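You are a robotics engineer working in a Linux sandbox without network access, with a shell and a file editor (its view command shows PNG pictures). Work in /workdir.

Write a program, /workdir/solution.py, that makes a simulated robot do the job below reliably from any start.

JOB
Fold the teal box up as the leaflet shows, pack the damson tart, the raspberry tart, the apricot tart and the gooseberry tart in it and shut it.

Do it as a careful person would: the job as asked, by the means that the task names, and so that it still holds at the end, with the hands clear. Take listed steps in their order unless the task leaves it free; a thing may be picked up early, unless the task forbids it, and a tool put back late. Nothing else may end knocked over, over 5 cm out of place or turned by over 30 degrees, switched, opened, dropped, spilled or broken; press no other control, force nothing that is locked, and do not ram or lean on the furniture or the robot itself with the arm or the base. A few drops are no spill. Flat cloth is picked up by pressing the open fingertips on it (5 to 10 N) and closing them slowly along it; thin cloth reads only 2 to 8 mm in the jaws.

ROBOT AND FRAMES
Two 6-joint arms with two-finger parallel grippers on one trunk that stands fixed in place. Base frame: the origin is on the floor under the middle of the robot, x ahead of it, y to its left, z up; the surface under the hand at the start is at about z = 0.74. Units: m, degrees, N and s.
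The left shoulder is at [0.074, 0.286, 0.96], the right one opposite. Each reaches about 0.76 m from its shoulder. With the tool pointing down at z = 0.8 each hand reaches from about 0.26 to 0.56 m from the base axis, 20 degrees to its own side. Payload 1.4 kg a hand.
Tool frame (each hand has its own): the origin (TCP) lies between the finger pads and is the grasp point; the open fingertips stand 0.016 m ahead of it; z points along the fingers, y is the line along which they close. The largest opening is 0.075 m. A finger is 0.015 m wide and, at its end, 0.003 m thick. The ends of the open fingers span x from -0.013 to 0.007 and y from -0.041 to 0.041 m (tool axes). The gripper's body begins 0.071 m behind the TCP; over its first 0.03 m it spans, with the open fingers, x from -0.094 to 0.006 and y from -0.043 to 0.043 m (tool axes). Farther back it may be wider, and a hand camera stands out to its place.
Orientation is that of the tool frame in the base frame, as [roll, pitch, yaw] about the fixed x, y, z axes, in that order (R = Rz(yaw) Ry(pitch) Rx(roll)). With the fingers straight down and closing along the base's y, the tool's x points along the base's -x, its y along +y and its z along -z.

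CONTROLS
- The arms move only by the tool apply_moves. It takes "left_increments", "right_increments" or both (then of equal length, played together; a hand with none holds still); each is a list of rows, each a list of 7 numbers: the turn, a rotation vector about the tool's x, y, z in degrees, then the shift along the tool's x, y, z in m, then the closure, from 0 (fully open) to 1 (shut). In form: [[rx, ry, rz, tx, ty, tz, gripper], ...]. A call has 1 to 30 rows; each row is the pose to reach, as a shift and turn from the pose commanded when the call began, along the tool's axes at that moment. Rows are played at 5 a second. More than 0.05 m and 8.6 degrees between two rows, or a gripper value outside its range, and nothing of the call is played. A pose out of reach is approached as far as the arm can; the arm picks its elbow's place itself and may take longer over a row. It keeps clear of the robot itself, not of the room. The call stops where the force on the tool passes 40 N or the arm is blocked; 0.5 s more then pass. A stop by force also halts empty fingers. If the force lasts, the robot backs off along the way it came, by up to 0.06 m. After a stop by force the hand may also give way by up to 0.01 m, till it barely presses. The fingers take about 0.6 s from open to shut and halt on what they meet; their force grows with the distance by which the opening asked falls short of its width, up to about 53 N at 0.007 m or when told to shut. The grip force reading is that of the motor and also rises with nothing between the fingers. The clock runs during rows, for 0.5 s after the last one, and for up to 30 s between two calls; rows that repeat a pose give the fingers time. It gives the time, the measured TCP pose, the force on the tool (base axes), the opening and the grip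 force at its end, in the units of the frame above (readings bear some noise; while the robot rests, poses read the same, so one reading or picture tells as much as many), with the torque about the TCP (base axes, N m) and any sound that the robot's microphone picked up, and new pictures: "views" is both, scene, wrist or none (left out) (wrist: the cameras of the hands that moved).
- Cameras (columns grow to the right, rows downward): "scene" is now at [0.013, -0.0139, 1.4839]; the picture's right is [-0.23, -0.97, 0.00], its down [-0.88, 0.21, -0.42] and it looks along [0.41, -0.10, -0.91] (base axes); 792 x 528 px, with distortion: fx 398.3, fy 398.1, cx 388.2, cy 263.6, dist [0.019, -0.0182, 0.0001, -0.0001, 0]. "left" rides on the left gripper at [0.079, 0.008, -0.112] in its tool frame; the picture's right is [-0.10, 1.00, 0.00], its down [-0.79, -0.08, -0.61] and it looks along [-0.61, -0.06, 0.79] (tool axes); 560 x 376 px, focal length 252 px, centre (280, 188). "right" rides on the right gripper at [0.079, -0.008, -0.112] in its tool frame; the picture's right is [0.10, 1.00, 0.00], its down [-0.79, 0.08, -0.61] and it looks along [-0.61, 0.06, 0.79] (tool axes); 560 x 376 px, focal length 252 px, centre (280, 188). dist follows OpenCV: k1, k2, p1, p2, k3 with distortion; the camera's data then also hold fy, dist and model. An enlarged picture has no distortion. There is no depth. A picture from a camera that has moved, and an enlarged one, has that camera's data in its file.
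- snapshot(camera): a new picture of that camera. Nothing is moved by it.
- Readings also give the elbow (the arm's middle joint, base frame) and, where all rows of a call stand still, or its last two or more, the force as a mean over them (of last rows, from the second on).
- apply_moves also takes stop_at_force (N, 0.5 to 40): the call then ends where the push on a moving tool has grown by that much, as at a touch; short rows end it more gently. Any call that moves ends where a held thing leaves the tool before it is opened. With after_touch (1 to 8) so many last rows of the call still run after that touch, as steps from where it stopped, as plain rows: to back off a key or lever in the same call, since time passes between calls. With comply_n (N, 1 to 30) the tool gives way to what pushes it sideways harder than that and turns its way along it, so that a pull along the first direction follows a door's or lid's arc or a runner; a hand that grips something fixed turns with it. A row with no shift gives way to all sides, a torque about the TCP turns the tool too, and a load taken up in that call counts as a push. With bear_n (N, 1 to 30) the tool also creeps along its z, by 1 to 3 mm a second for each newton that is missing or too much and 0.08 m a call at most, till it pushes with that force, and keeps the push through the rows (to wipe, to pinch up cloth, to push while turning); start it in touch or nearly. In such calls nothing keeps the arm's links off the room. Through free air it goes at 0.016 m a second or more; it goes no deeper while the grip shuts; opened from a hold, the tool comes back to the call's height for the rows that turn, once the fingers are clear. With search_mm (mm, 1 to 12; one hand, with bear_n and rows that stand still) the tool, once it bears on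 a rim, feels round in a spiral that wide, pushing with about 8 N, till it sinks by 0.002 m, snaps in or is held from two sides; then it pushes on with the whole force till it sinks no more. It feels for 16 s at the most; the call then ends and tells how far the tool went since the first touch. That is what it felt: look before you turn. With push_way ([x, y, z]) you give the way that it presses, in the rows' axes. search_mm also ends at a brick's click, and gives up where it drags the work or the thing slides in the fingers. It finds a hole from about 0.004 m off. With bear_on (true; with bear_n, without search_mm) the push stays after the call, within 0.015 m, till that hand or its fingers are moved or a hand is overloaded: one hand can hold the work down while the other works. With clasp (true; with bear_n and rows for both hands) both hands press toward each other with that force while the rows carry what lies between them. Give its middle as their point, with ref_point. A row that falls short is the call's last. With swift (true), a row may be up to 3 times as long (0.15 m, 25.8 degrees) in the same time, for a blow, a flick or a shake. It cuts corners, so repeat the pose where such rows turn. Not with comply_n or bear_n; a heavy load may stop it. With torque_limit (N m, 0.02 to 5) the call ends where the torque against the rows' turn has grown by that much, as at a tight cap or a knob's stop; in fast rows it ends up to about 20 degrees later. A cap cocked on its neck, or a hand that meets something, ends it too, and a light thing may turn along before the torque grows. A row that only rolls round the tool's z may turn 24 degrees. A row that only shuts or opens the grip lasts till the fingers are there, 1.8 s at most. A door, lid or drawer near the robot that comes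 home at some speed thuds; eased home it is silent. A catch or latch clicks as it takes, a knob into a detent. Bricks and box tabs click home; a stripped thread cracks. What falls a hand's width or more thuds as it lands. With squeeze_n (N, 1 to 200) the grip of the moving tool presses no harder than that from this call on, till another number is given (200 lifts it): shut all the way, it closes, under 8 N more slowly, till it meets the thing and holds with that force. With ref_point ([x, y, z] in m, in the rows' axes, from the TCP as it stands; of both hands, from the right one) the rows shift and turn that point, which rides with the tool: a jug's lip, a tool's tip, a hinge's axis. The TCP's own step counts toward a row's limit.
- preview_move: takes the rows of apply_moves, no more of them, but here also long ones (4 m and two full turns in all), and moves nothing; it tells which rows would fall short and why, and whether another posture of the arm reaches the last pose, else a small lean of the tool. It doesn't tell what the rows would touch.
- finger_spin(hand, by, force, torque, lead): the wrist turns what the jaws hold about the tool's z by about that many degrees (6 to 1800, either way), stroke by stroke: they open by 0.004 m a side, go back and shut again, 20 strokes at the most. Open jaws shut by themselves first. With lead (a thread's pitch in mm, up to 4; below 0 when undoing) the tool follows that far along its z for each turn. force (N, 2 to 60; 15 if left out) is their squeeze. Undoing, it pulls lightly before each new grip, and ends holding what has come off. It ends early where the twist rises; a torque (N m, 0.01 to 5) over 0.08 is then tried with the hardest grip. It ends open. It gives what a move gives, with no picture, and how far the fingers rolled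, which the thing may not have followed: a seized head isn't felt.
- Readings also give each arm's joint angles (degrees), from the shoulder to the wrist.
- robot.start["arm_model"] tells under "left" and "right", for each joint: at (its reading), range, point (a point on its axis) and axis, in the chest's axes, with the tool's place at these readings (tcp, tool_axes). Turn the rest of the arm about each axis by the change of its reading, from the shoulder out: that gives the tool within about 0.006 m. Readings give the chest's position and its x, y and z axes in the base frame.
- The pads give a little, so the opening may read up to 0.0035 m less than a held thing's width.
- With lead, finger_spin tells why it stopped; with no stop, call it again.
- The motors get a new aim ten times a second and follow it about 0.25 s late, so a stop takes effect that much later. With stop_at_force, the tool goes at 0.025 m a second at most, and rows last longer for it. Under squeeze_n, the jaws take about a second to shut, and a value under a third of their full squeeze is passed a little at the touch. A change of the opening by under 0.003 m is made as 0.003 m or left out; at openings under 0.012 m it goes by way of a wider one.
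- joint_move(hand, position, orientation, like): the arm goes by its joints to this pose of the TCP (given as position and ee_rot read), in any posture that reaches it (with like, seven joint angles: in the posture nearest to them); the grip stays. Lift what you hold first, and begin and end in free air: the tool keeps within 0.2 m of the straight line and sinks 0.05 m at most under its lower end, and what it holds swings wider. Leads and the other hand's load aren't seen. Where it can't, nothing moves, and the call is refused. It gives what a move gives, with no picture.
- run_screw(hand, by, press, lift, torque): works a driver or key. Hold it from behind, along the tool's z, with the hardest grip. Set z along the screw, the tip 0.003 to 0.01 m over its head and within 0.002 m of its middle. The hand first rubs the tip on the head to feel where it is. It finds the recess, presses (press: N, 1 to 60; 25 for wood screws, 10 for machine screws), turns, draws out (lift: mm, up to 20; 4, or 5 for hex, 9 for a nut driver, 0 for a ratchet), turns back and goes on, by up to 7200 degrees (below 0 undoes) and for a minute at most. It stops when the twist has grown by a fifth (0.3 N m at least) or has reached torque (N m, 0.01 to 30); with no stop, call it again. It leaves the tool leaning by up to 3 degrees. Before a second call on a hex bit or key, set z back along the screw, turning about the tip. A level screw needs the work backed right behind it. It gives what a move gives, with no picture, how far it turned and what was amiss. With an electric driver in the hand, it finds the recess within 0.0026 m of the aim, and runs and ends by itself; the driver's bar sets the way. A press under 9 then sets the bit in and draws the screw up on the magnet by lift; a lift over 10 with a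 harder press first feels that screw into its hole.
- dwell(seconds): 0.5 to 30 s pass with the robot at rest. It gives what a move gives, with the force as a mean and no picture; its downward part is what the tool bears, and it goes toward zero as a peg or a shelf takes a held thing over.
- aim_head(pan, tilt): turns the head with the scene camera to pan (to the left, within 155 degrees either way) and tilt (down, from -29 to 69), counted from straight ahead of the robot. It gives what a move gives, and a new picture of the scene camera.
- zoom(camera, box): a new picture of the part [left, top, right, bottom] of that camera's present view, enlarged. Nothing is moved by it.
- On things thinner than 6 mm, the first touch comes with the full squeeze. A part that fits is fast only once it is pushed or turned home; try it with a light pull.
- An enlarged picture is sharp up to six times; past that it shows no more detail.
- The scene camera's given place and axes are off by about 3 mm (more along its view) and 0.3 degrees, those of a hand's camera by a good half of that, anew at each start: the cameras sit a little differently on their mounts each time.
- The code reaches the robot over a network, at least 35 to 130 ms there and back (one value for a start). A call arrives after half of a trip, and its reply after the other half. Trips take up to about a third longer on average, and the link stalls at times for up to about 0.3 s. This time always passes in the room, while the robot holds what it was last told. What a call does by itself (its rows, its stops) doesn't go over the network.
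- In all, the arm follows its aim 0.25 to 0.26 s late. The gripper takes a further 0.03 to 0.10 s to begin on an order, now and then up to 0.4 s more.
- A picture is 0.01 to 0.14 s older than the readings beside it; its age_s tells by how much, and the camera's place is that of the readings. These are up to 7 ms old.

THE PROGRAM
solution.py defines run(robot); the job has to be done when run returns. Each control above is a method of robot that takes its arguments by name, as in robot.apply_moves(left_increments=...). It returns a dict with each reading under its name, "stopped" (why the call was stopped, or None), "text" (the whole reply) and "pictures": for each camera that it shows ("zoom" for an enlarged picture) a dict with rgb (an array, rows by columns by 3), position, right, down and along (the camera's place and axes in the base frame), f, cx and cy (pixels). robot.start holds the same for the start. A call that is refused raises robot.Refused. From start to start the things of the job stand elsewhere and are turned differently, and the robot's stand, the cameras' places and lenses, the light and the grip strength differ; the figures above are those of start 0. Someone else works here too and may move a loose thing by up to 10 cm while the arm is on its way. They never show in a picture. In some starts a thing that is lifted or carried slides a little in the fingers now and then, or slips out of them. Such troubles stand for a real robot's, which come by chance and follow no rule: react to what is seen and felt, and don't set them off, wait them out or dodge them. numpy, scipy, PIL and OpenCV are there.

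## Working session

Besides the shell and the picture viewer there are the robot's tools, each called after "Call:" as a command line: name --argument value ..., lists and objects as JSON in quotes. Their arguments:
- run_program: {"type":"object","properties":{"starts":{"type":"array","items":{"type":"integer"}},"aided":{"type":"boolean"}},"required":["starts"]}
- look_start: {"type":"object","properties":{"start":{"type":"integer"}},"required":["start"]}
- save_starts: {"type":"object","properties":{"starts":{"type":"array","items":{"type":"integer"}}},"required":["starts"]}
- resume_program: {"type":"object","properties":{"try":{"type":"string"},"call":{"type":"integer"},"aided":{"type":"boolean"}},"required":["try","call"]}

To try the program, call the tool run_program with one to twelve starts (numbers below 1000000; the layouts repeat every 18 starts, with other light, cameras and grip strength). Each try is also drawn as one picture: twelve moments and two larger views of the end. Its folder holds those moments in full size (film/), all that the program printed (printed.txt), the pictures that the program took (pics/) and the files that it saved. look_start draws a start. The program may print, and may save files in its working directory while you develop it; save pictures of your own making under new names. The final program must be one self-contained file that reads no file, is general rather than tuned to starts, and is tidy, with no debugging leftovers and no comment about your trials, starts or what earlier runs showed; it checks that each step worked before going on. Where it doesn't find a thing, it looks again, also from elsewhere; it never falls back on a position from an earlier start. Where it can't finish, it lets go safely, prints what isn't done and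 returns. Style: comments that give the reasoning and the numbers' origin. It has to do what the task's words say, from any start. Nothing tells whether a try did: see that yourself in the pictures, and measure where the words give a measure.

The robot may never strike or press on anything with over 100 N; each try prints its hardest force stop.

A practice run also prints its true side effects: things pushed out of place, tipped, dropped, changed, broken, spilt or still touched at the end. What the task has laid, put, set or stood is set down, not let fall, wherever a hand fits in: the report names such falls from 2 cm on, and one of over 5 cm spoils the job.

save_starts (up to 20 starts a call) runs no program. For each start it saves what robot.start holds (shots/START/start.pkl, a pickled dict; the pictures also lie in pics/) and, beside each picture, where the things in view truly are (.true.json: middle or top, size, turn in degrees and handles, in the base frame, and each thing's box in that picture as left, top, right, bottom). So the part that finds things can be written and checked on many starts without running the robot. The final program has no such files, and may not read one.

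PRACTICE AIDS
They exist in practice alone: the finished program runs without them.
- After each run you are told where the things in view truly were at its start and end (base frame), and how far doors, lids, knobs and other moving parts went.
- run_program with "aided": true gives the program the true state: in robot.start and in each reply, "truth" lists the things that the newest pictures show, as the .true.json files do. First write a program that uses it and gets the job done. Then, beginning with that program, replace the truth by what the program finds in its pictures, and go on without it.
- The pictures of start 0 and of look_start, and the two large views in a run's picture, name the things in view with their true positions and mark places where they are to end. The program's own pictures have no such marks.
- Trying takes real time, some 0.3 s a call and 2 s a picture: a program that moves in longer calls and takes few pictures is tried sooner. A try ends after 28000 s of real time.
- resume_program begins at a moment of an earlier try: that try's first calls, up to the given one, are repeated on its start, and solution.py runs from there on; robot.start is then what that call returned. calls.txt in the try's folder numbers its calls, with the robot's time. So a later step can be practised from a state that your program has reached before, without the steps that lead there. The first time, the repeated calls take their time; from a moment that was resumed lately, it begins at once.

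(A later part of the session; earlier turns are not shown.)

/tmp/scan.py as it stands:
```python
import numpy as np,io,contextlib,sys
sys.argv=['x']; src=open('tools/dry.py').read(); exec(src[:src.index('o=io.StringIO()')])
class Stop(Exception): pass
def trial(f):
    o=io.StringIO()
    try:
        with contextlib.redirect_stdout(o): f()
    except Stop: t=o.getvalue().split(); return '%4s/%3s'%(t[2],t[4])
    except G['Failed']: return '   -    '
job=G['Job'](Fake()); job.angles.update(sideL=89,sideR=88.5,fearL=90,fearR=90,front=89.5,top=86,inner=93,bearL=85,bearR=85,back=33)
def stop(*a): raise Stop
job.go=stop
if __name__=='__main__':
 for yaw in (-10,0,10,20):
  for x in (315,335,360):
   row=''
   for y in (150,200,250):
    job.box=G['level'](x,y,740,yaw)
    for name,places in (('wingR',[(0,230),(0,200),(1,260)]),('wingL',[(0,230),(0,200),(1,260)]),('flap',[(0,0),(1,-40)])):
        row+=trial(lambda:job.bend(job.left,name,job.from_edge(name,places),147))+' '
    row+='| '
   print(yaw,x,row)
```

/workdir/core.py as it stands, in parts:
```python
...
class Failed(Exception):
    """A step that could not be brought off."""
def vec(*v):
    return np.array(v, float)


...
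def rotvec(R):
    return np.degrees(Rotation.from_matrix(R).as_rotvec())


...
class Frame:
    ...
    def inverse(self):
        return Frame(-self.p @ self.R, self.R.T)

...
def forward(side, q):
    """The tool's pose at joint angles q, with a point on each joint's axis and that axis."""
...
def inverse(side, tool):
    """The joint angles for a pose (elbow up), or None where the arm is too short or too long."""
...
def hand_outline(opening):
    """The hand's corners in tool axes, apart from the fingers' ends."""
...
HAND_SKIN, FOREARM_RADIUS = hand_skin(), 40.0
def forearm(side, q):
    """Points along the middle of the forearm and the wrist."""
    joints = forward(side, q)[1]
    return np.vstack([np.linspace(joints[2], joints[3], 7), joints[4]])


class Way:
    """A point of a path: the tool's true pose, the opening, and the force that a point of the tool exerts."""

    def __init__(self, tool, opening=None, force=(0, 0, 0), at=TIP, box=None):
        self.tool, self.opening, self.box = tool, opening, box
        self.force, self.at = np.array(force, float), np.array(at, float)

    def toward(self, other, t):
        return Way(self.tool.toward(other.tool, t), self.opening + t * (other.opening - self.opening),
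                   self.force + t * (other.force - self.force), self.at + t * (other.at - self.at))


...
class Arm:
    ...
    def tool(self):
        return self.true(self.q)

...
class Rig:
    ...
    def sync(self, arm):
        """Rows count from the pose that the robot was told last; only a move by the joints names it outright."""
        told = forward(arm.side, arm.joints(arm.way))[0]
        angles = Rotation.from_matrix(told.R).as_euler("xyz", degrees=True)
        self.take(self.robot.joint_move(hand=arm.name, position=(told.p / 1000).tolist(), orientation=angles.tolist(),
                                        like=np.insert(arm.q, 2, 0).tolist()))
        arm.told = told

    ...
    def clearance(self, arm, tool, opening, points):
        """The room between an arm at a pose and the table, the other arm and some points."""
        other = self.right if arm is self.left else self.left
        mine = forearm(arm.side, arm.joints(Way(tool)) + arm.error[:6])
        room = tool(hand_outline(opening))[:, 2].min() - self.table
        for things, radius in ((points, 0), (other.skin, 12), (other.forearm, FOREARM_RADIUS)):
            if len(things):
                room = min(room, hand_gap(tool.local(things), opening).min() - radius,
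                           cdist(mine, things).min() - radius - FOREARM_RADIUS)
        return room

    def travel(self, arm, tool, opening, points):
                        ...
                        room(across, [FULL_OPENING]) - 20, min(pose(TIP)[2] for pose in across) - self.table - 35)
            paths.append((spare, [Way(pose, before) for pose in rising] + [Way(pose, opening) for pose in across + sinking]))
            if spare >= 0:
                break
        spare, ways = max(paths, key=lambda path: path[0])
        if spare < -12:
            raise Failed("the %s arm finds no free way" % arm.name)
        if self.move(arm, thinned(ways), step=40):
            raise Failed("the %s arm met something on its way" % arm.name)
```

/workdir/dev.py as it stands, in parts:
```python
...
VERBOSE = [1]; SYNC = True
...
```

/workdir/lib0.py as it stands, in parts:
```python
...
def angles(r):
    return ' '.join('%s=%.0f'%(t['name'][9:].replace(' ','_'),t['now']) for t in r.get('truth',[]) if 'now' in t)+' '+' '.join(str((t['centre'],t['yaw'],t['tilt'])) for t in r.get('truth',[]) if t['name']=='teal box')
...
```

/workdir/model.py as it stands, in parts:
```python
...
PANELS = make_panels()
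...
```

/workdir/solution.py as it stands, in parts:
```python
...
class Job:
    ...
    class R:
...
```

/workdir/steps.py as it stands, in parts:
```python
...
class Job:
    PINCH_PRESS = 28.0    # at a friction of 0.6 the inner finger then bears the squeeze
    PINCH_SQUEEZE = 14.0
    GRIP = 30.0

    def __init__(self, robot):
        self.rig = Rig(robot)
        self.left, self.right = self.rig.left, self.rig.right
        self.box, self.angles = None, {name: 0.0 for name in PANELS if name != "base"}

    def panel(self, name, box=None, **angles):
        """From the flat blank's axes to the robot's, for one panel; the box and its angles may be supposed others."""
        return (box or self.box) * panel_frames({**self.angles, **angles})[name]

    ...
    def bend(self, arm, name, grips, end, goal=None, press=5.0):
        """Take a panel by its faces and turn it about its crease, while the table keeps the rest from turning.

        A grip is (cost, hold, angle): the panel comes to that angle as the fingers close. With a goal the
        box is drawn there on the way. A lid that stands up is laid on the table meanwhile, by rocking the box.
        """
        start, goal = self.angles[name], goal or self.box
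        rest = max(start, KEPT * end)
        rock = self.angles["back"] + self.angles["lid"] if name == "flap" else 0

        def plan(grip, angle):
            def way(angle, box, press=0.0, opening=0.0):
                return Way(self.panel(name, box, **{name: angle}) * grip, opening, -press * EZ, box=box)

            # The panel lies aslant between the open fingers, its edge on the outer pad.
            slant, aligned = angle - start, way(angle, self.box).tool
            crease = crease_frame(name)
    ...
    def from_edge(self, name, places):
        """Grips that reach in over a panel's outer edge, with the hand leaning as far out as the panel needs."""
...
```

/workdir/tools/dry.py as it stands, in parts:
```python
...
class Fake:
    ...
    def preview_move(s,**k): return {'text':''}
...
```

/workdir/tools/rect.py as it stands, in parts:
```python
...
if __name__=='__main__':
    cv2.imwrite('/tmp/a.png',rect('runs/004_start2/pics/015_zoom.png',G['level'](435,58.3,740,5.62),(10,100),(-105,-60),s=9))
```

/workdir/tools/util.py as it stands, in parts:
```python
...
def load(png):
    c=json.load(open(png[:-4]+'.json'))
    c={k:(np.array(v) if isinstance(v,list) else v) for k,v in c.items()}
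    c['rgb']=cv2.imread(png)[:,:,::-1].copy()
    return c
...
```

```bash
cd /workdir && ls runs | tail -5 && grep -v '^$' runs/048*/printed.txt | cut -c1-900 | head -30; cat tools/dry.py; cat vis.py; cat tools/flat.py; cat tools/util.py
```

```text
044_start2
045_start2
046_start2
047_start2
048_start2
#plan cost 2.5 room 7.3
PRE {'stopped': None, 'text': 'every row is in reach', 'every row is in reach': '', 'truth': [{'name': 'teal box', 'centre': [0.348, 0.202, 0.741], 'size': [0.163, 0.173, 0.003], 'yaw': 12.0, 'tilt': 0, 'foot_top_z': [0.74, 0.743]}, {'name': 'damson tart', 'centre': [0.435, -0.321, 0.761], 'size': [0.052, 0.051, 0.018], 'yaw': -39.0, 'tilt': 0, 'foot_top_z': [0.752, 0.77]}, {'name': 'teal box inside', 'top': [0.347, 0.204, 0.743], 'size': [0.136, 0.136], 'yaw': 12.0}, {'name': 'raspberry tart', 'centre': [0.501, -0.374, 0.761], 'size': [0.052, 0.051, 0.018], 'yaw': -16.0, 'tilt': 0, 'foot_top_z': [0.752, 0.77]}, {'name': 'apricot tart', 'centre': [0.492, -0.251, 0.761], 'size': [0.052, 0.051, 0.018], 'yaw': 7.0, 'tilt': 0, 'foot_top_z': [0.752, 0.77]}, {'name': 'gooseberry tart', 'centre': [0.557, -0.304, 0.761], 'size': [0.052, 0.051, 0.018], 'yaw': 30.0, 'tilt': 0, 'foot_top_z': [0.752
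GOT  [-71.7, 34.8, 0.0, 93.9, 80.3, 45.1, -56.7]
PRE left hand would fall short: row 26, 27, 28, 29, 30 (row 26: the arm would meet the robot's body; short by 0.003 m and 3.0 degrees; no clear posture reaches the last pose from here; it does with the tool turned by [-12.0, 9.0, 3.0] degrees about the base axes)
GOT  [-34.1, 12.4, 0.0, 147.9, -6.6, 93.2, -26.4]
PRE every row is in reach
GOT  [-59.4, 19.4, 0.0, 106.9, 49.1, 63.2, -43.6]
END t541 box 332.9 273.8 y12.0 t0 | front=89.5 top=83.7 inner=93.0 back=29.8 lid=-1.6 flap=47.5 sideR=89.6 fearR=90.0 bearR=84.5 wingR=86.2 sideL=89.4 fearL=90.0 bearL=88.1 wingL=17.2
import sys,io,contextlib,numpy as np
from scipy.spatial.transform import Rotation as Rot
G={}; exec(open('solution.py').read(),G)
F=G['Frame']; rpy=lambda a:Rot.from_euler('xyz',a,degrees=True).as_matrix()
class Fake:
    def __init__(s):
        s.T={'left':F([150,550,1000.],rpy([180,0,-140])),'right':F([200,-500,1000.],rpy([180,0,140]))}; s.o={'left':.075,'right':.075}; s.t=0; s.start=s.rep()
    def rep(s,st=None):
        d={'clock':s.t,'stopped':st,'text':'','truth':[],'pictures':{c:dict(position=np.array([0,0,1.5]),right=np.array([0,-1,0]),down=np.array([-1,0,0]),along=np.array([0,0,-1]),f=400,cx=396,cy=264) for c in('scene','left','right')}}
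        for h,T in s.T.items():
            q=G['inverse'](1 if h=='left' else -1,T)
            d.update({h+'_position':(T.p/1000).tolist(),h+'_ee_rot':Rot.from_matrix(T.R).as_euler('xyz',degrees=True),h+'_opening':s.o[h],h+'_force':[0,0,0],h+'_wrist_torque':[0,0,0],h+'_gripper_force':0,h+'_joint angles':np.insert(q,2,0)})
        return d
    def apply_moves(s,**k):
        for h in s.T:
            if h+'_increments' in k:
                last=s.T[h]; worst=90
                for r in k[h+'_increments']:
                    T=s.T[h]*F(np.array(r[3:6])*1000,G['turn'](r[:3])); q=G['inverse'](1 if h=='left' else -1,T)
                    if np.linalg.norm(T.p-last.p)>50 or np.linalg.norm(G['rotvec'](last.R.T@T.R))>8.6: print('#ROW too long')
                    m=-99 if q is None else min((q-G['JOINT_LOW']).min(),(G['JOINT_HIGH']-q).min()); last=T; s.t+=.2
                    if m<worst: worst,wq=m,q
                if worst<2: print('#MARGIN',h,round(worst,1),wq)
                s.T[h]=T; s.o[h]=.075*(1-r[6]); s.t+=.6
        return s.rep()
    def preview_move(s,**k): return {'text':''}
    def joint_move(s,**k): s.T[k['hand']]=F(np.array(k['position'])*1000,rpy(k['orientation'])); return s.rep()
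    def __getattr__(s,n): return lambda **k:s.rep()
o=io.StringIO()
with contextlib.redirect_stdout(o): G['run'](Fake())
t=o.getvalue().strip()
print(t if len(sys.argv)>1 else '\n'.join(l for l in t.split('\n') if l.startswith(('#','END')))+(t[t.find('Traceback'):] if 'Traceback' in t else t[-700:] if 'File "' in t else ''))
# ---- box model (mm) ----
def mirror(half): return half+[(-x,y) for x,y in half[::-1]]
def flip(poly): return [(-x,y) for x,y in poly[::-1]]
PANELS={'base':(None,None,None,mirror([(81.5,-86.6),(81.5,86.6)]))}
for _n,_s in (('R',1),('L',-1)):
    _f=(lambda p:p) if _s>0 else flip
    PANELS['side'+_n]=('base',(81.5*_s,0),(0,-_s),_f([(81.5,-83.2),(129.7,-83.2),(129.7,83.2),(81.5,83.2)]))
    PANELS['fear'+_n]=('side'+_n,(0,-83.2),(-1,0),_f([(84.2,-142.3),(117.8,-142.3),(127.7,-122.5),(127.7,-83.2),(84.2,-83.2)]))
    PANELS['bear'+_n]=('side'+_n,(0,83.2),(1,0),_f([(84.5,83.2),(127.7,83.2),(127.7,118.5),(117.8,138.2),(84.5,138.2)]))
PANELS['front']=('base',(0,-86.6),(-1,0),mirror([(83,-134.8),(83,-92),(81.5,-86.6)]))
PANELS['top']=('front',(0,-134.8),(-1,0),mirror([(79,-141.4),(79,-134.8)]))
PANELS['inner']=('top',(0,-141.4),(-1,0),mirror([(26.5,-186.8),(28.5,-189.8),(61,-189.8),(63,-186.8),(76,-186.8),(79,-141.4)]))
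PANELS['back']=('base',(0,86.6),(1,0),mirror([(81.5,86.6),(81.5,135)]))
PANELS['lid']=('back',(0,135),(1,0),mirror([(77.7,135),(77.7,298)]))
PANELS['flap']=('lid',(0,298),(1,0),mirror([(72.5,298),(61,337)]))
for _n,_s in (('R',1),('L',-1)):
    _f=(lambda p:p) if _s>0 else flip
    PANELS['wing'+_n]=('lid',(76.8*_s,0),(0,-_s),_f([(76.8,141.3),(85,142.5),(93,146.5),(102,155.5),(110,168.5),(117,185),(117,275),(76.8,290)]))
def frames(ang):
    """name -> (R,t): flat blank coordinates (mm, z=0 in the middle of the card) to box coordinates (z=0 on the table)"""
    out={}
    for n,(par,piv,ax,_) in PANELS.items():
        if par is None: out[n]=(np.eye(3),np.array([0,0,1.5])); continue
        R=rv(np.array([*ax,0.])*ang.get(n,0.)); c=np.array([*piv,0.]); Rp,tp=out[par]
        out[n]=(Rp@R,Rp@(c-R@c)+tp)
    return out
def _samples():
    out={}
    for n,(_,_,_,poly) in PANELS.items():
        P=np.array(poly,float); S=[]
        for a,b in zip(P,np.roll(P,-1,0)):
            L=np.linalg.norm(b-a)
            if L<6: continue
            t=(b-a)/L; k=max(1,int((L-4)/4))
            for u in (np.arange(k)+.5)/k*(L-4)+2: S.append([*(a+t*u),0,*t,0,t[1],-t[0],0])
        out[n]=np.array(S)
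    for sx in(-1,1):
        for y,ny in((-77.4,-1),(-82.2,1)):
            out['base']=np.vstack([out['base']]+[[sx*x,y,0,1,0,0,0,ny,0] for x in range(30,61,4)])
    return out
SAMPLES=_samples()
def inside(poly,xy):
    P=np.array(poly,float); Q=np.roll(P,-1,0); x,y=xy[:,:1],xy[:,1:2]
    with np.errstate(divide='ignore',invalid='ignore'):
        return (((P[:,1]>y)!=(Q[:,1]>y))&(x<P[:,0]+(y-P[:,1])*(Q[:,0]-P[:,0])/(Q[:,1]-P[:,1]))).sum(1)%2==1
def colours(rgb):
    f=cv2.GaussianBlur(rgb.astype(np.float32),(0,0),0.7); r,g,b=f[...,0],f[...,1],f[...,2]
    return np.dstack([g-r,(g-r)/(g+r+8),(r-b)/(r+b+8),np.log(g+4)])
def sample(img,uv):
    return cv2.remap(img,uv[...,0].astype(np.float32),uv[...,1].astype(np.float32),cv2.INTER_LINEAR,borderValue=(0,0,0,0))
import sys; sys.path.insert(0,'tools')
from util import load
exec(open('lib0.py').read()); exec(open('vis.py').read())
from scipy.optimize import least_squares
def flat_points():
    S=np.vstack(list(SAMPLES.values())); o=S[:,:2]+S[:,6:8]*1.0
    cov=np.zeros(len(S),bool)
    for n,p in PANELS.items(): cov|=inside(p[3],o)
    cov&=~((abs(S[:,1]+79.8)<3)&(abs(S[:,0])<62))
    return S[~cov]
FP=flat_points()
def fit_flat(c,R,t,radii=(25,15,8,4,3,2),dof=6):
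    """R,t: box(mm)->base(m)"""
    F=colours(c['rgb']); H,Wd=F.shape[:2]
    for rad in radii:
        w=lambda P,R=R,t=t:P@R.T/1000+t
        eye=R.T@(c['position']-t)*1000
        P=FP[:,:3].copy(); P[:,2]=3
        ok=((w(P)-c['position'])@c['along']>0.03)
        uv=project(c,w(P)); T=project(c,w(P+FP[:,3:6]))-uv; T/=np.linalg.norm(T,axis=1)[:,None]; N=np.stack([T[:,1],-T[:,0]],1)
        N*=np.sign(((project(c,w(P+FP[:,6:9]))-uv)*N).sum(1))[:,None]
        P[((eye-P)*FP[:,6:9]).sum(1)>0,2]=0
        uv=project(c,w(P))
        s=np.arange(-rad-3,rad+3.1,0.5); pr=sample(F,uv[:,None]+s[None,:,None]*N[:,None])
        g=pr[:,:-2,0]-pr[:,2:,0]; g=g[:,5:-5]; i=np.arange(g.shape[1])+6
        good=(pr[:,i-5,1]>0.2)&(pr[:,i+5,2]>0.14)&(pr[:,i+5,3]>3.5)
        k=np.argmax(g*good,1); a=np.arange(len(k)); kk=np.clip(k,1,g.shape[1]-2)
        g0,g1,g2=g[a,kk-1],g[a,kk],g[a,kk+1]
        d=s[kk+6]+0.5*np.clip(0.5*(g0-g2)/(g0-2*g1+g2-1e-6),-1,1)
        ok&=good[a,k]&(g1>3)&(k==kk)
        tg=uv+d[:,None]*N
        def res(x): 
            return np.r_[((project(c,P[ok]@(rv(x[3:])@R).T/1000+t+x[:3]/1000)-tg[ok])*N[ok]).sum(1),x*(0.01 if dof==6 else np.array([.01,.01,.01,100,100,.01]))]
        o=least_squares(res,np.zeros(6),loss='cauchy',f_scale=max(0.4,rad/5)); R=rv(o.x[3:])@R; t=t+o.x[:3]/1000
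    cov=np.linalg.inv(o.jac.T@o.jac)*0.25
    return R,t,ok,o.fun[:-6],tg,cov
if __name__=='__main__':
    np.set_printoptions(precision=2,suppress=True,linewidth=200)
    import glob
    c=load('runs/004_start2/pics/012_zoom.png')
    R,t,ok,r,tg,cov=fit_flat(c,rv([0,0,5.7]),np.array([.435,.058,.74]),dof=4)
    print(t*1000,to_rpy(R),ok.sum(),r.std())
    S=FP[ok]; key={}
    for n in (13,14,15,16,17,18):
        c=load(f'runs/004_start2/pics/0{n}_zoom.png')
        R2,t2,ok,r,tg,cov=fit_flat(c,R,t,radii=(5,3),dof=4); print(t2*1000,to_rpy(R2)[2],ok.sum(),r.std())
import cv2,glob,json,numpy as np
def load(png):
    c=json.load(open(png[:-4]+'.json'))
    c={k:(np.array(v) if isinstance(v,list) else v) for k,v in c.items()}
    c['rgb']=cv2.imread(png)[:,:,::-1].copy()
    return c
def project(c,P):
    d=np.asarray(P,float)-c['position']
    z=d@c['along']; x=d@c['right']/z; y=d@c['down']/z
    if 'dist' in c:
        k1,k2,p1,p2,k3=c['dist']; r2=x*x+y*y; s=1+k1*r2+k2*r2*r2+k3*r2**3
        x,y=x*s+2*p1*x*y+p2*(r2+2*x*x),y*s+p1*(r2+2*y*y)+2*p2*x*y
    return np.stack([c['cx']+c['f']*x,c['cy']+c.get('fy',c['f'])*y],-1)
```

```bash
cd /workdir && ls runs/048_start2 runs/048_start2/film | head -40
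```

```text
runs/048_start2:
calls.txt
film
film.png
pics
printed.txt
solution.py

runs/048_start2/film:
00_504s.png
01_504s.png
02_505s.png
03_505s.png
04_505s.png
05_505s.png
06_534s.png
07_534s.png
08_534s.png
09_534s.png
10_541s.png
11_541s.png
```

View /workdir/runs/048_start2/film.png

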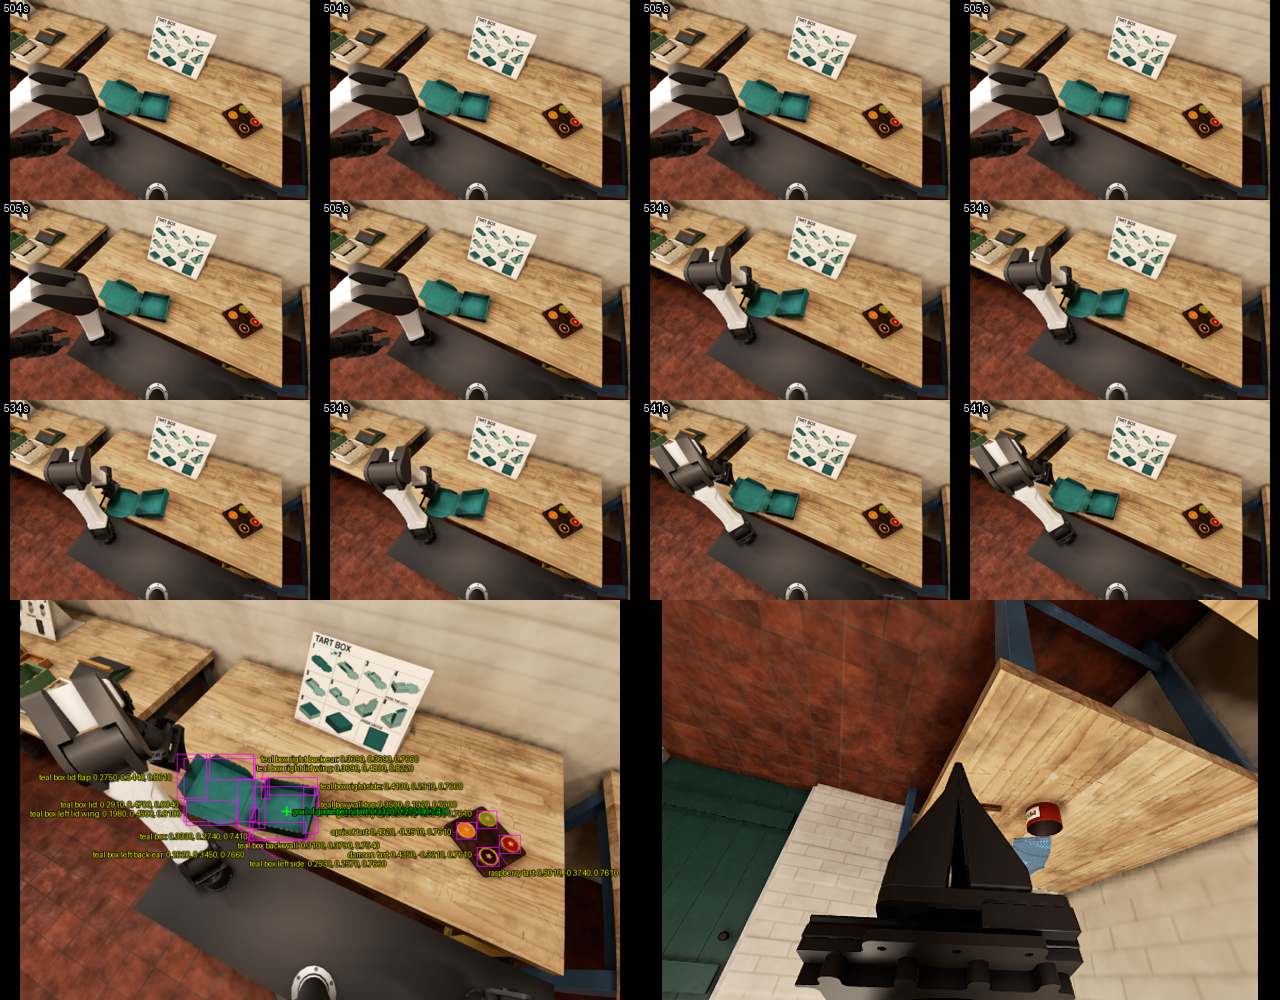

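```bash
cd /workdir && cat > exp.py <<'E'
def main(job):
    import re, pickle
    rig=job.rig; VERBOSE[0]=0; rng=np.random.default_rng(0); out=[]
    for arm in (job.left,)*3+(job.right,):
      for n in range(110):
        while True:
            q=np.array([rng.uniform(-60,80),rng.uniform(-30,60),rng.uniform(115,174),rng.uniform(-80,85),rng.uniform(15,165),rng.uniform(-115,115)])
            T=forward(arm.side,q)[0]
            if 740<T.p[2]<950 and T.R[2,2]<-0.1 and T.p[0]>120: break
        c=arm.told.inverse()*T
        try: t=rig.robot.preview_move(**{arm.name+'_increments':[[*map(float,rotvec(c.R)),*map(float,c.p/1000),0.]]})['text']
        except Exception as e: t='ERR '+str(e)
        out.append((arm.side,q,t))
    pickle.dump(out,open('probe.pkl','wb'))
    print(sum('every' in o[2] for o in out), len(out))
E
cat core.py model.py steps.py dev.py exp.py > solution.py; sed -n 1,12p runs/003_start2/calls.txt
```

```text
1 2.1 s joint_move
2 3.5 s joint_move
3 4.9 s aim_head
4 5.1 s zoom
5 5.2 s zoom
6 5.3 s zoom
7 5.5 s zoom
8 5.6 s zoom
9 7.0 s aim_head
10 7.1 s zoom
```

Call:
resume_program --try "003_start2" --call 2 --aided true

```text
start 2: the program ran to its end; ended at 63 s after 442 calls; force stops 0; side effects: none; picture: runs/049_start2/film.png
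truly, at the start (base frame, m): teal box middle [0.435, 0.058, 0.741], turned 6.0 degrees; damson tart middle [0.435, -0.321, 0.761], turned -39.0 degrees; teal box inside top [0.435, 0.06, 0.743], turned 6.0 degrees; raspberry tart middle [0.501, -0.374, 0.761], turned -16.0 degrees; apricot tart middle [0.492, -0.251, 0.761], turned 7.0 degrees; gooseberry tart middle [0.557, -0.304, 0.761], turned 30.0 degrees; teal box left side middle [0.33, 0.048, 0.741], turned to 0.0 degrees (shut 90.0, open 0.0); teal box left front ear middle [0.341, -0.064, 0.741], turned to -0.0 degrees (shut 90.0, open 0.0); teal box left back ear middle [0.319, 0.158, 0.741], turned to 0.0 degrees (shut 90.0, open 0.0); teal box front wall middle [0.446, -0.052, 0.741], turned to -0.0 degrees (shut 90.0, open 0.0); teal box back wall middle [0.424, 0.169, 0.741], turned to -0.0 degrees (shut 90.0, open 0.0); cooling board middle [0.496, -0.312, 0.746], turned -39.0 degrees; teal box wall top middle [0.448, -0.079, 0.741], turned to -0.0 degrees (shut 90.0, open 0.0); teal box inner wall middle [0.451, -0.106, 0.741], turned to 0.0 degrees (shut 90.0, open 0.0); teal box left lid wing middle [0.319, 0.268, 0.741], turned to 0.0 degrees (shut 90.0, open 0.0); teal box right side middle [0.54, 0.069, 0.741], turned to 0.0 degrees (shut 90.0, open 0.0)
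truly, at the end (base frame, m): teal box middle [0.435, 0.058, 0.741], turned 6.0 degrees; damson tart middle [0.435, -0.321, 0.761], turned -39.0 degrees; teal box inside top [0.435, 0.06, 0.743], turned 6.0 degrees; raspberry tart middle [0.501, -0.374, 0.761], turned -16.0 degrees; apricot tart middle [0.492, -0.251, 0.761], turned 7.0 degrees; gooseberry tart middle [0.557, -0.304, 0.761], turned 30.0 degrees; teal box lid flap middle [0.404, 0.374, 0.741], turned to 0.0 degrees (shut 90.0, open 0.0); teal box left lid wing middle [0.319, 0.268, 0.741], turned to 0.0 degrees (shut 90.0, open 0.0); cooling board middle [0.496, -0.312, 0.746], turned -39.0 degrees
truly, parts that move: teal box left side turns from 90 (shut) to 0 (open) degrees: 0 at the start, 0 to 0 on the way, 0 at the end; teal box left front ear turns from 90 (shut) to 0 (open) degrees: -0 at the start, -0 to -0 on the way, -0 at the end; teal box left back ear turns from 90 (shut) to 0 (open) degrees: 0 at the start, 0 to 0 on the way, 0 at the end; teal box front wall turns from 90 (shut) to 0 (open) degrees: -0 at the start, -0 to -0 on the way, -0 at the end; teal box back wall turns from 90 (shut) to 0 (open) degrees: -0 at the start, -0 to -0 on the way, -0 at the end; teal box wall top turns from 90 (shut) to 0 (open) degrees: -0 at the start, -0 to -0 on the way, -0 at the end; teal box inner wall turns from 90 (shut) to 0 (open) degrees: 0 at the start, 0 to 0 on the way, 0 at the end; teal box left lid wing turns from 90 (shut) to 0 (open) degrees: 0 at the start, 0 to 0 on the way, 0 at the end
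224 440
END t5 box 435.0 58.3 y5.6 t0 |
```

```bash
cd /workdir && cat > /tmp/p1.py <<'E'
import pickle,re,collections,numpy as np
exec(open('core.py').read())
np.set_printoptions(precision=1,suppress=True,linewidth=200)
D=pickle.load(open('runs/049_start2/probe.pkl','rb'))
print(collections.Counter(re.sub(r'[-\d.]+','#',t)[:130] for s,q,t in D).most_common(12))
import matplotlib; matplotlib.use('Agg'); import matplotlib.pyplot as plt
fig,ax=plt.subplots(1,3,figsize=(15,5))
for s,q,t in D:
    T,P,_=forward(s,q); c='g' if 'every' in t else 'r' if 'body' in t else 'b'
    ax[0].plot(q[2],q[3],c+'.'); ax[1].plot(T.p[0],T.p[1]*s,c+'.')
    H=T(hand_outline(75)); r=np.hypot(H[:,0]-60,H[:,1]*s-300); i=r.argmin(); ax[2].plot(r[i],H[i,2],c+'.')
plt.tight_layout(); plt.savefig('/tmp/a.png',dpi=80)
E
python3 /tmp/p1.py
```

```text
[('every row is in reach', 224), ("left hand would fall short: row # (row #: the arm would meet the robot's body; short by # m and # degrees; no clear posture reache", 115), ("right hand would fall short: row # (row #: the arm would meet the robot's body; short by # m and # degrees; no clear posture reach", 37), ("left hand would fall short: row # (row #: the arm would meet the robot's body; short by # m and # degrees; another posture of the ", 36), ('left hand would fall short: row # (row #: joint # at its end (# is at the shoulder); short by # m and # degrees; another posture o', 11), ('left hand would fall short: row # (row #: joint # at its end (# is at the shoulder); short by # m and # degrees; no clear posture ', 5), ('right hand would fall short: row # (row #: joint # at its end (# is at the shoulder); short by # m and # degrees; another posture ', 5), ("right hand would fall short: row # (row #: the arm would meet the robot's body; short by #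 m and # degrees; another posture of the", 4), ('right hand would fall short: row # (row #: joint # at its end (# is at the shoulder); short by # m and # degrees; no clear posture', 2), ("left hand would fall short: row # (row #: the arm can't take that pose from this posture; short by # m and # degrees; another post", 1)]Traceback (most recent call last):
  File "/tmp/p1.py", line 6, in <module>
    import matplotlib; matplotlib.use('Agg'); import matplotlib.pyplot as plt
    ^^^^^^^^^^^^^^^^^
ModuleNotFoundError: No module named 'matplotlib'
```

```bash
cd /workdir && cat > /tmp/p1.py <<'E'
import pickle,re,collections,numpy as np
exec(open('core.py').read())
np.set_printoptions(precision=1,suppress=True,linewidth=200)
D=[d for d in pickle.load(open('runs/049_start2/probe.pkl','rb')) if 'every' in d[2] or 'body' in d[2]]
y=np.array(['body' in d[2] for d in D])
def best(f):
    o=np.argsort(f); c=np.r_[0,np.cumsum(y[o])]; e=(np.arange(len(f)+1)-c)+(y.sum()-c); i=e.argmin(); return e[i], f[o][min(i,len(f)-1)], f[y].max(), f[~y].min()
def seg(P,a,b):
    t=np.clip((P-a)@(b-a)/((b-a)@(b-a)),0,1); return np.linalg.norm(P-a-t[:,None]*(b-a),axis=1)
FK=[forward(s,q) for s,q,t in D]; S=[d[0] for d in D]
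print('q3',best(-np.array([d[1][2] for d in D])))
for nm,fn in dict(wrist=lambda T,P:P[4:5],pitch=lambda T,P:P[3:4],link=lambda T,P:np.linspace(P[3],P[4],5),hand=lambda T,P:T(HAND_SKIN),axis=lambda T,P:T(np.linspace((-44,0,-200),(-44,0,-56),8))).items():
    for z0,z1 in ((0,2000),(890,960),(800,960),(0,960),(940,960)):
        print(nm,z0,z1,np.array(best(np.array([seg(fn(T,P),vec(60,300*s,z0),vec(60,300*s,z1)).min() for s,(T,P,_) in zip(S,FK)]))))
    print(nm,'upper',np.array(best(np.array([seg(fn(T,P),P[1],P[2]).min() for s,(T,P,_) in zip(S,FK)]))))
    print(nm,'x',np.array(best(np.array([fn(T,P)[:,0].min() for s,(T,P,_) in zip(S,FK)]))))
E
python3 /tmp/p1.py
```

```text
q3 (np.int64(149), np.float64(-149.07717127783644), np.float64(-115.1755920771592), np.float64(-173.79372806021215))
wrist 0 2000 [116.  168.  406.5 135.5]
wrist 890 960 [113.  186.3 408.2 135.6]
wrist 800 960 [113.  186.7 406.5 135.6]
wrist 0 960 [113.  186.7 406.5 135.6]
wrist 940 960 [117.  193.9 415.7 135.6]
wrist upper [121.  186.6 312.5 115.7]
wrist x [ 95.  216.1 338.8  95.8]
pitch 0 2000 [156.  220.3 341.   86.5]
pitch 890 960 [147.  237.7 341.7 105.8]
pitch 800 960 [147.  200.3 341.7 105.8]
pitch 0 960 [147.  200.3 341.7 105.8]
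pitch 940 960 [148.  221.3 341.8 105.8]
pitch upper [149.  177.4 247.3  86.2]
pitch x [118.  226.6 396.4  87.3]
link 0 2000 [139.  169.7 341.   86.5]
link 890 960 [128.  199.7 341.7 105.8]
link 800 960 [126.  199.7 341.7 105.8]
link 0 960 [126.  199.7 341.7 105.8]
link 940 960 [132.  199.7 341.8 105.8]
link upper [135.  165.1 247.3  86.2]
link x [111.  206.5 338.8  87.3]
hand 0 2000 [ 81.  112.6 347.3  63.3]
hand 890 960 [ 94.  118.4 351.9  63.3]
hand 800 960 [ 83.  112.6 347.3  63.3]
hand 0 960 [ 81.  112.6 347.3  63.3]
hand 940 960 [101.  118.6 356.9  63.3]
hand upper [109.  103.4 258.9  44.2]
hand x [ 83.  151.8 231.6  24.4]
axis 0 2000 [109.  164.4 377.7 116.6]
axis 890 960 [107.  189.3 378.9 119.9]
axis 800 960 [102.  179.  377.7 119.9]
axis 0 960 [102.  179.  377.7 119.9]
axis 940 960 [117.  179.7 386.  119.9]
axis upper [125.  170.8 297.3 100.8]
axis x [ 89.  205.3 305.2  71.1]
```

```bash
cd /workdir && sed -i "s/if 'every' in d\[2\] or 'body' in d\[2\]\]/if 'every' in d[2] or 'no clear' in d[2] or 'another' in d[2]]/; s/y=np.array(\['body' in d\[2\] for d in D\])/y=np.array(['no clear' in d[2] for d in D])/" /tmp/p1.py && cat >> /tmp/p1.py <<'E'
H=[T(HAND_SKIN)*vec(1,s,1) for s,(T,P,_) in zip(S,FK)]
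f=np.array([seg(h,vec(60,300,0),vec(60,300,960)).min() for h in H])
for i in np.argsort(-f*y)[:14]: print(S[i],D[i][1],FK[i][0].p,round(f[i]),D[i][2][-200:][:150])
print()
for i in np.argsort(f+1000*y)[:6]: print(S[i],D[i][1],FK[i][0].p,round(f[i]),D[i][2][-200:][:150])
E
python3 /tmp/p1.py | grep -v '^pitch\|^link\|^wrist\|^axis'
```

```text
q3 (np.int64(137), np.float64(-163.07766088404563), np.float64(-115.1755920771592), np.float64(-173.79372806021215))
hand 0 2000 [ 71.  112.6 347.3  63.3]
hand 890 960 [ 78.  114.  351.9  63.3]
hand 800 960 [ 72.   99.9 347.3  63.3]
hand 0 960 [ 70.  112.6 347.3  63.3]
hand 940 960 [ 85.  115.9 356.9  63.3]
hand upper [ 92.  103.4 250.5  44.2]
hand x [ 79.  117.  195.7  24.4]
1 [ 77.7  56.6 115.2 -67.2 116.8 -64.9] [ 280.9 -192.2  802.1] 347 left hand would fall short: row 1 (row 1: the arm would meet the robot's body; short by 0.586 m and 125.0 degrees; no clear posture reaches the last p
-1 [ 78.8  50.4 119.8 -67.4 141.1  67.4] [264.4 195.  834.1] 321 right hand would fall short: row 1 (row 1: the arm would meet the robot's body; short by 0.154 m and 18.0 degrees; no clear posture reaches the last p
-1 [ 58.3  36.2 116.7  -0.8  49.6 -27.5] [195.4  94.3 774.8] 283 right hand would fall short: row 1 (row 1: the arm would meet the robot's body; short by 0.413 m and 91.0 degrees; no clear posture reaches the last p
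1 [ 65.6  22.5 117.4  37.4 100.4  75. ] [183.7  -0.9 809.7] 278 he arm would meet the robot's body; short by 0.393 m and 22.0 degrees; no clear posture reaches the last pose from here; it does with the tool turned 
1 [ 73.5  31.2 135.8 -38.7  79.7 -71.1] [ 199.5 -132.2  797.7] 271 left hand would fall short: row 1 (row 1: the arm would meet the robot's body; short by 0.441 m and 106.0 degrees; no clear posture reaches the last p
-1 [ 79.9  14.4 119.3  41.2  97.7 -97.6] [182.2  14.1 858.2] 269  the arm would meet the robot's body; short by 0.304 m and 81.0 degrees; no clear posture reaches the last pose from here; it does with the tool turne
1 [ 62.9  15.4 137.4 -37.7  61.   14. ] [ 176.8 -125.1  894.6] 256 he arm would meet the robot's body; short by 0.433 m and 77.0 degrees; no clear posture reaches the last pose from here; it does with the tool turned 
1 [  55.1   22.6  143.1  -37.7   25.9 -110.9] [178.  -98.7 880.1] 227 left hand would fall short: row 1 (row 1: joint 4 at its end (1 is at the shoulder); short by 0.476 m and 95.0 degrees; no clear posture reaches the l
-1 [ 52.2  13.8 136.9   8.9  71.2  73.2] [182.    9.8 823.7] 217 right hand would fall short: row 1 (row 1: the arm would meet the robot's body; short by 0.143 m and 10.0 degrees; no clear posture reaches the last p
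1 [ 79.2  40.3 143.6 -10.3 146.6 -95. ] [267.4  83.4 785. ] 197 left hand would fall short: row 1 (row 1: the arm would meet the robot's body; short by 0.248 m and 72.0 degrees; no clear posture reaches the last po
-1 [ 39.   34.1 153.9 -67.6  70.2  41.2] [292.4  -4.5 787.2] 194 the arm would meet the robot's body; short by 0.339 m and 48.0 degrees; no clear posture reaches the last pose from here; it does with the tool turned
-1 [ 15.4  40.2 126.7  47.   45.7  55.9] [ 206.  -112.2  811.2] 193 the arm would meet the robot's body; short by 0.122 m and 15.0 degrees; no clear posture reaches the last pose from here; it does with the tool turned
1 [ 75.5   9.8 137.   10.8 121.1  32.9] [198.8  23.6 822.4] 184 left hand would fall short: row 1 (row 1: the arm would meet the robot's body; short by 0.368 m and 55.0 degrees; no clear posture reaches the last po
1 [ 58.    4.2 145.1  12.7 102.2  70.6] [202.4  61.7 805.1] 182 he arm would meet the robot's body; short by 0.343 m and 21.0 degrees; no clear posture reaches the last pose from here; it does with the tool turned 

1 [-15.4 -25.2 173.8 -10.1 116.8 -49.4] [227.3 454.8 846.7] 63 every row is in reach
1 [ 62.9 -23.6 163.9   8.5 147.4 -33. ] [268.9 227.7 909.7] 65 left hand would fall short: row 1 (row 1: the arm would meet the robot's body; short by 0.126 m and 45.0 degrees; another posture of the arm reaches t
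-1 [-18.8 -26.4 144.6  37.1 105.3 -15.5] [ 236.5 -418.1  905.7] 69 every row is in reach
1 [ 34.7 -26.5 162.2  18.8 139.6 -36.5] [268.1 330.4 901.1] 74 every row is in reach
1 [-17.5  52.3 126.1  67.7  38.  -46.9] [187.7 223.6 823.8] 75 left hand would fall short: row 1 (row 1: the arm would meet the robot's body; short by 0.16 m and 35.0 degrees; another posture of the arm reaches th
1 [  13.7   -1.6  155.    50.8  146.8 -100.7] [225.3 427.3 910.7] 76 every row is in reach
```

```bash
cd /workdir && cat > /tmp/p2.py <<'E'
import pickle,numpy as np
exec(open('core.py').read())
np.set_printoptions(precision=0,suppress=True,linewidth=200)
from scipy.optimize import differential_evolution
D=[d for d in pickle.load(open('runs/049_start2/probe.pkl','rb')) if 'every' in d[2] or 'no clear' in d[2]]
y=np.array(['no clear' in d[2] for d in D]); print(len(y),y.sum())
H=np.array([forward(s,q)[0](hand_outline(75))*vec(1,s,1) for s,q,t in D]); A=np.array([forearm(s,q)*vec(1,s,1) for s,q,t in D])
def box(P,x,y0,y1,z0,z1):
    d=np.stack([P[...,0]-x,np.maximum(y0-P[...,1],P[...,1]-y1),np.maximum(z0-P[...,2],P[...,2]-z1)],-1)
    return np.linalg.norm(np.maximum(d,0),axis=-1)+np.minimum(d.max(-1),0)
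def gap(p):
    g=[]
    for P,r in((H,0),(A,p[10])):
        g+=[box(P,p[0],-p[1],p[1],0,p[2]).min(1)-r, box(P,p[3],-p[4],p[4],p[5],p[6]).min(1)-r, box(P,p[7],-p[8],p[8],0,p[9]).min(1)-r]
    return np.min(g,0)-p[11]
f=lambda p:(1/(1+np.exp(np.clip(np.where(y,-1,1)*gap(p)/4,-30,30)))).sum()
o=differential_evolution(f,[(0,260),(20,260),(700,1600),(0,220),(250,450),(600,960),(850,1100),(0,260),(20,450),(600,950),(0,60),(0,60)],seed=1,maxiter=150,popsize=12,tol=1e-4)
g=gap(o.x); print(o.x,o.fun,((g<0)!=y).sum())
for i in np.where((g<0)!=y)[0]: print(y[i],round(g[i]),D[i][1],forward(D[i][0],D[i][1])[0].p)
E
time python3 /tmp/p2.py
```

```text
383 159
[110.  48. 965.  98. 325. 918. 948. 154. 421. 858.  28.  15.] 11.74896206678514 8
False -4 [ 18.   5. 152.  18.  66. -45.] [226. 205. 781.]
True 1 [ 42.  21. 119.  59.  78. -25.] [200. 153. 844.]
False -11 [-38.   6. 144.   2. 138.  -1.] [195. 563. 857.]
True 0 [ 12.  47. 120.  70.  36. -11.] [185. 141. 854.]
True 5 [-16. -18. 147.  48. 101. -55.] [ 190. -406.  872.]
True 13 [-45. -30. 143.  68.  90.  73.] [ 175. -354.  907.]
False -38 [ 80. -13. 156.  -3. 131. 114.] [194.   0. 901.]
True 8 [ 15.  40. 127.  47.  46.  56.] [ 206. -112.  811.]
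real	0m44.495s
user	0m45.019s
sys	0m0.040s
```

```bash
cd /workdir && python3 - <<'E'
s=open('core.py').read()
s=s.replace('''class Way:
    """A point of a path''','''def body_gap(points):
    """How far points are from the room that the robot keeps free round its stand and its shoulders."""
    x, y, z = points[:, 0], np.abs(points[:, 1]), points[:, 2]
    return min(np.max([x - 172, y - 440, z - 878], 0).min(), np.max([x - 128, y - 345, z - 985], 0).min())


class Way:
    """A point of a path''')
s=s.replace('''        room = tool(hand_outline(opening))[:, 2].min() - self.table
''','''        corners = tool(hand_outline(opening))
        room = min(corners[:, 2].min() - self.table, body_gap(corners), body_gap(mine) - FOREARM_RADIUS + 10)
''')
s=s.replace('"""The room between an arm at a pose and the table, the other arm and some points."""','"""The room between an arm at a pose and the table, the robot itself and some points."""')
s=s.replace('''            raise Failed("the %s arm met something on its way" % arm.name)
''','''            raise Failed("the %s arm met something on its way" % arm.name)
        astray = arm.told.inverse() * arm.read
        if np.linalg.norm(astray.p) > 8 or np.linalg.norm(rotvec(astray.R)) > 3:
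            print("#astray", astray.p, rotvec(astray.R))
            self.sync(arm)
''')
open('core.py','w').write(s)
E
cat /tmp/s5.py; python3 - <<'E'
exec(open('/workdir/core.py').read())
print(body_gap(forward(1,vec(-34.1,12.4,147.9,-6.6,93.2,-26.4))[0](hand_outline(0))))
E
```

```text
exec(open('/tmp/scan.py').read().split("if __name__")[0])
from multiprocessing import Pool
L=G['level']; g=G; arm=job.left; Way=g['Way']
def room(tool,pts,o=0):
    m=arm.margin(Way(tool))
    return m if m<0 else min(m,job.rig.clearance(arm,tool,o,pts)+3)
def one(a):
    name,pose,start=a; box=job.box=L(pose[0],pose[1],740,pose[2]); best=(0,)
    ang=dict(job.angles); pts=box(g['card_points'](ang,[name]))
    for along in (195,225,255,268):
      c=g['crease_frame'](name,along)
      for flip in (1,-1):
        for pitch in (-70,-55,-40,-20,0,20,40,55,70,90):
          if abs(pitch)>40 and along<260: continue
          grip=g['hold'](c((20-40.2,0,0))[:2],c.yaw,flip,pitch)
          for first in (start,start+25,start+50):
            t=job.panel(name,**{name:first})*grip
            if min(room(t,pts,40),room(t+-35*t.R[:,2],pts,40))<3: continue
            top=first
            for a in np.arange(first+7,155,7):
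                if room(job.panel(name,**{name:a})*grip,pts)<3: break
                top=a
            best=max(best,(min(top,150),-abs(pitch),pitch,flip,along,first))
    return '%3d p%3d f%2d a%d @%d |'%(best[0],*best[2:]) if best[0] else '   -   |'
with Pool(2) as p:
  for start in (0,40):
   print('start',start,' (far near) for y=160,240')
   for x,yaw in ((330,0),(355,0),(345,15)):
    r=p.map(one,[(n,(x,y,yaw),start) for y in (160,240) for n in ('wingR','wingL')]); print(x,yaw,*r)
-23.974153501765272
```

```bash
cd /workdir && cat > tools/scan.py <<'E'
"""offline planning scans: from scan import *; job=make(angles); feasible(job, lambda: job.bend(...))"""
import io,contextlib,numpy as np
G={}; exec(''.join(open('/workdir/'+f).read() for f in ('core.py','model.py','steps.py','dev.py')),G)
from scipy.spatial.transform import Rotation as Rot
def reply(qs):
    d={'clock':0,'stopped':None,'text':'','truth':[]}
    for h,q in qs.items():
        T=G['forward'](1 if h=='left' else -1,np.array(q,float))[0]
        d.update({h+'_position':(T.p/1000).tolist(),h+'_ee_rot':Rot.from_matrix(T.R).as_euler('xyz',degrees=True),h+'_opening':.075,h+'_force':[0,0,0],h+'_gripper_force':0,h+'_joint angles':np.insert(q,2,0)})
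    return d
class R: start=reply({h:(-72,10,80,75,90,0) for h in('left','right')})
class Done(Exception): pass
def make(**angles):
    job=G['Job'](R()); job.angles.update(angles)
    def go(*a): raise Done()
    job.go=go; job.look=lambda *a,**k:None; return job
def feasible(fn):
    o=io.StringIO()
    try:
        with contextlib.redirect_stdout(o): fn()
    except Done: w=o.getvalue().split(); return 'c%4.1f r%3.1f'%(float(w[-3]),float(w[-1]))
    except G['Failed']: return '    -     '
L=lambda x,y,yaw:G['level'](x,y,740,yaw)
TRAY=dict(sideL=89,sideR=89,fearL=90,fearR=90,front=90,top=86,inner=93,bearR=85,bearL=88)
E
cat > /tmp/s6.py <<'E'
import sys; sys.path.insert(0,'/workdir/tools')
from scan import *
from multiprocessing import Pool
def one(a):
    name,x,y,yaw=a; job=make(**TRAY,back=32,lid=-3,wingL=17 if name!='flap' else 86,wingR=17 if name!='flap' else 86); job.box=L(x,y,yaw)
    return feasible(lambda:job.bend(job.left,name,job.from_edge(name,[(0,0),(1,-40),(1,40)] if name=='flap' else [(0,235),(1,205),(1,260)]),148))
with Pool(2) as p:
  for y in (130,200):
    print('y',y,'far near flap for yaw -15 0 15')
    for x in (345,375,405,435):
        print(x,' | '.join(' '.join(p.map(one,[(n,x,y,yaw) for n in('wingR','wingL','flap')])) for yaw in(-15,0,15)),flush=True)
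E
time python3 /tmp/s6.py
```

```text
y 130 far near flap for yaw -15 0 15
345     -          -      c 3.3 r1.8 | c 6.1 r1.2     -      c 2.5 r3.2 | c 4.4 r0.5     -          -     
375     -          -          -      |     -          -      c 2.5 r3.2 | c 6.1 r2.2     -          -     
405     -          -          -      |     -          -      c 2.5 r3.2 | c 7.3 r1.7 c 6.7 r1.7 c 1.8 r5.0
435     -          -          -      |     -          -      c 2.5 r3.2 |     -          -      c 2.7 r7.3
y 200 far near flap for yaw -15 0 15
345 c 6.1 r0.6     -          -      | c 5.4 r1.5     -      c 3.3 r3.2 |     -          -          -     
375     -          -          -      |     -          -      c 3.3 r3.2 | c 6.1 r2.2     -          -     
405     -          -          -      |     -          -      c 3.3 r2.8 | c 8.3 r0.5     -      c 2.5 r3.2
435     -          -          -      |     -          -          -      |     -          -      c 2.5 r3.2
real	0m36.674s
user	0m58.278s
sys	0m0.145s
```

```bash
cd /workdir && python3 - <<'E'
s=open('steps.py').read()
s=s.replace('''rock = self.angles["back"] + self.angles["lid"] if name == "flap" else 0''','''rock = self.angles["back"] + self.angles["lid"] if PANELS[name][0] == "lid" and (name == "flap" or self.ROCK) else 0''')
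s=s.replace("    GRIP = 30.0\n","    GRIP = 30.0\n    ROCK = True\n")
open('steps.py','w').write(s)
E
cat > /tmp/s6.py <<'E'
import sys; sys.path.insert(0,'/workdir/tools')
from scan import *
from multiprocessing import Pool
def one(a):
    name,x,y,yaw=a; job=make(**TRAY,back=32,lid=-3,wingL=17 if name!='flap' else 86,wingR=17 if name!='flap' else 86); job.box=L(x,y,yaw)
    P=job.box(G['card_points'](job.angles))
    if P[:,0].max()>570: return ' X '
    r=feasible(lambda:job.bend(job.left,name,job.from_edge(name,[(0,0),(1,-40),(1,40)] if name=='flap' else [(0,235),(1,205),(1,260)]),148))
    return ' - ' if '-' in r else '%d/%d'%(min(9,round(float(r[1:5]))),round(float(r[-3:])))
with Pool(2) as p:
  for y in (140,220,300):
    Y=(-30,-15,0,15,30,45,60,75)
    print('y',y,'far near flap for yaw',Y)
    for x in (350,385,420,455):
        r=p.map(one,[(n,x,y,yaw) for yaw in Y for n in('wingR','wingL','flap')])
        print(x,' | '.join(' '.join(r[i:i+3]) for i in range(0,len(r),3)),flush=True)
E
time python3 /tmp/s6.py
```

```text
y 140 far near flap for yaw (-30, -15, 0, 15, 30, 45, 60, 75)
350  X   X   -  |  -   -   -  | 6/0  -  2/3 |  -   -   -  |  -   -   -  |  -   -   -  |  -   -   -  |  -   -   - 
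385  X   X   X  |  -   -   -  |  -   -  2/3 |  -  4/3  -  |  -   -   -  |  -   -   -  |  -   -   -  |  -   -   - 
420  X   X   X  |  X   X   -  |  -   -  2/3 | 8/0  -  3/7 |  -   -   -  |  -   -   -  |  -   -   -  |  -   -   - 
455  X   X   X  |  X   X   X  |  X   X  3/3 |  -   -  3/7 |  X   X   X  |  X   X   X  |  X   X   X  |  -   -   - 
y 220 far near flap for yaw (-30, -15, 0, 15, 30, 45, 60, 75)
350  X   X   -  | 6/2  -   -  | 5/2  -  3/0 |  -   -   -  |  -   -   -  |  -   -   -  |  -   -   -  |  -   -   - 
385  X   X   X  |  -   -   -  |  -   -   -  |  -   -   -  |  -   -   -  |  -   -   -  |  -   -   -  |  -   -   - 
420  X   X   X  |  X   X   -  |  -   -   -  |  -   -  2/3 |  -  4/3  -  |  -   -   -  |  -   -   -  |  -   -   - 
455  X   X   X  |  X   X   X  |  X   X   -  |  -   -  2/3 |  X   X   X  |  X   X   X  |  X   X   X  |  -   -   - 
y 300 far near flap for yaw (-30, -15, 0, 15, 30, 45, 60, 75)
350  X   X   -  | 5/4  -   -  | 5/4  -   -  | 4/3  -   -  |  -   -   -  |  -   -   -  |  -   -   -  |  -   -   - 
385  X   X   X  | 6/2 7/2  -  |  -   -   -  |  -  8/0 3/0 |  -   -   -  |  -   -   -  |  -   -   -  |  -   -   - 
420  X   X   X  |  X   X   -  |  -   -   -  |  -   -  3/1 |  -   -  3/0 |  -   -   -  |  -   -   -  |  -   -   - 
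455  X   X   X  |  X   X   X  |  X   X   -  |  -   -   -  |  X   X   X  |  X   X   X  |  X   X   X  |  -   -   - 
real	1m36.934s
user	2m55.602s
sys	0m0.149s
```

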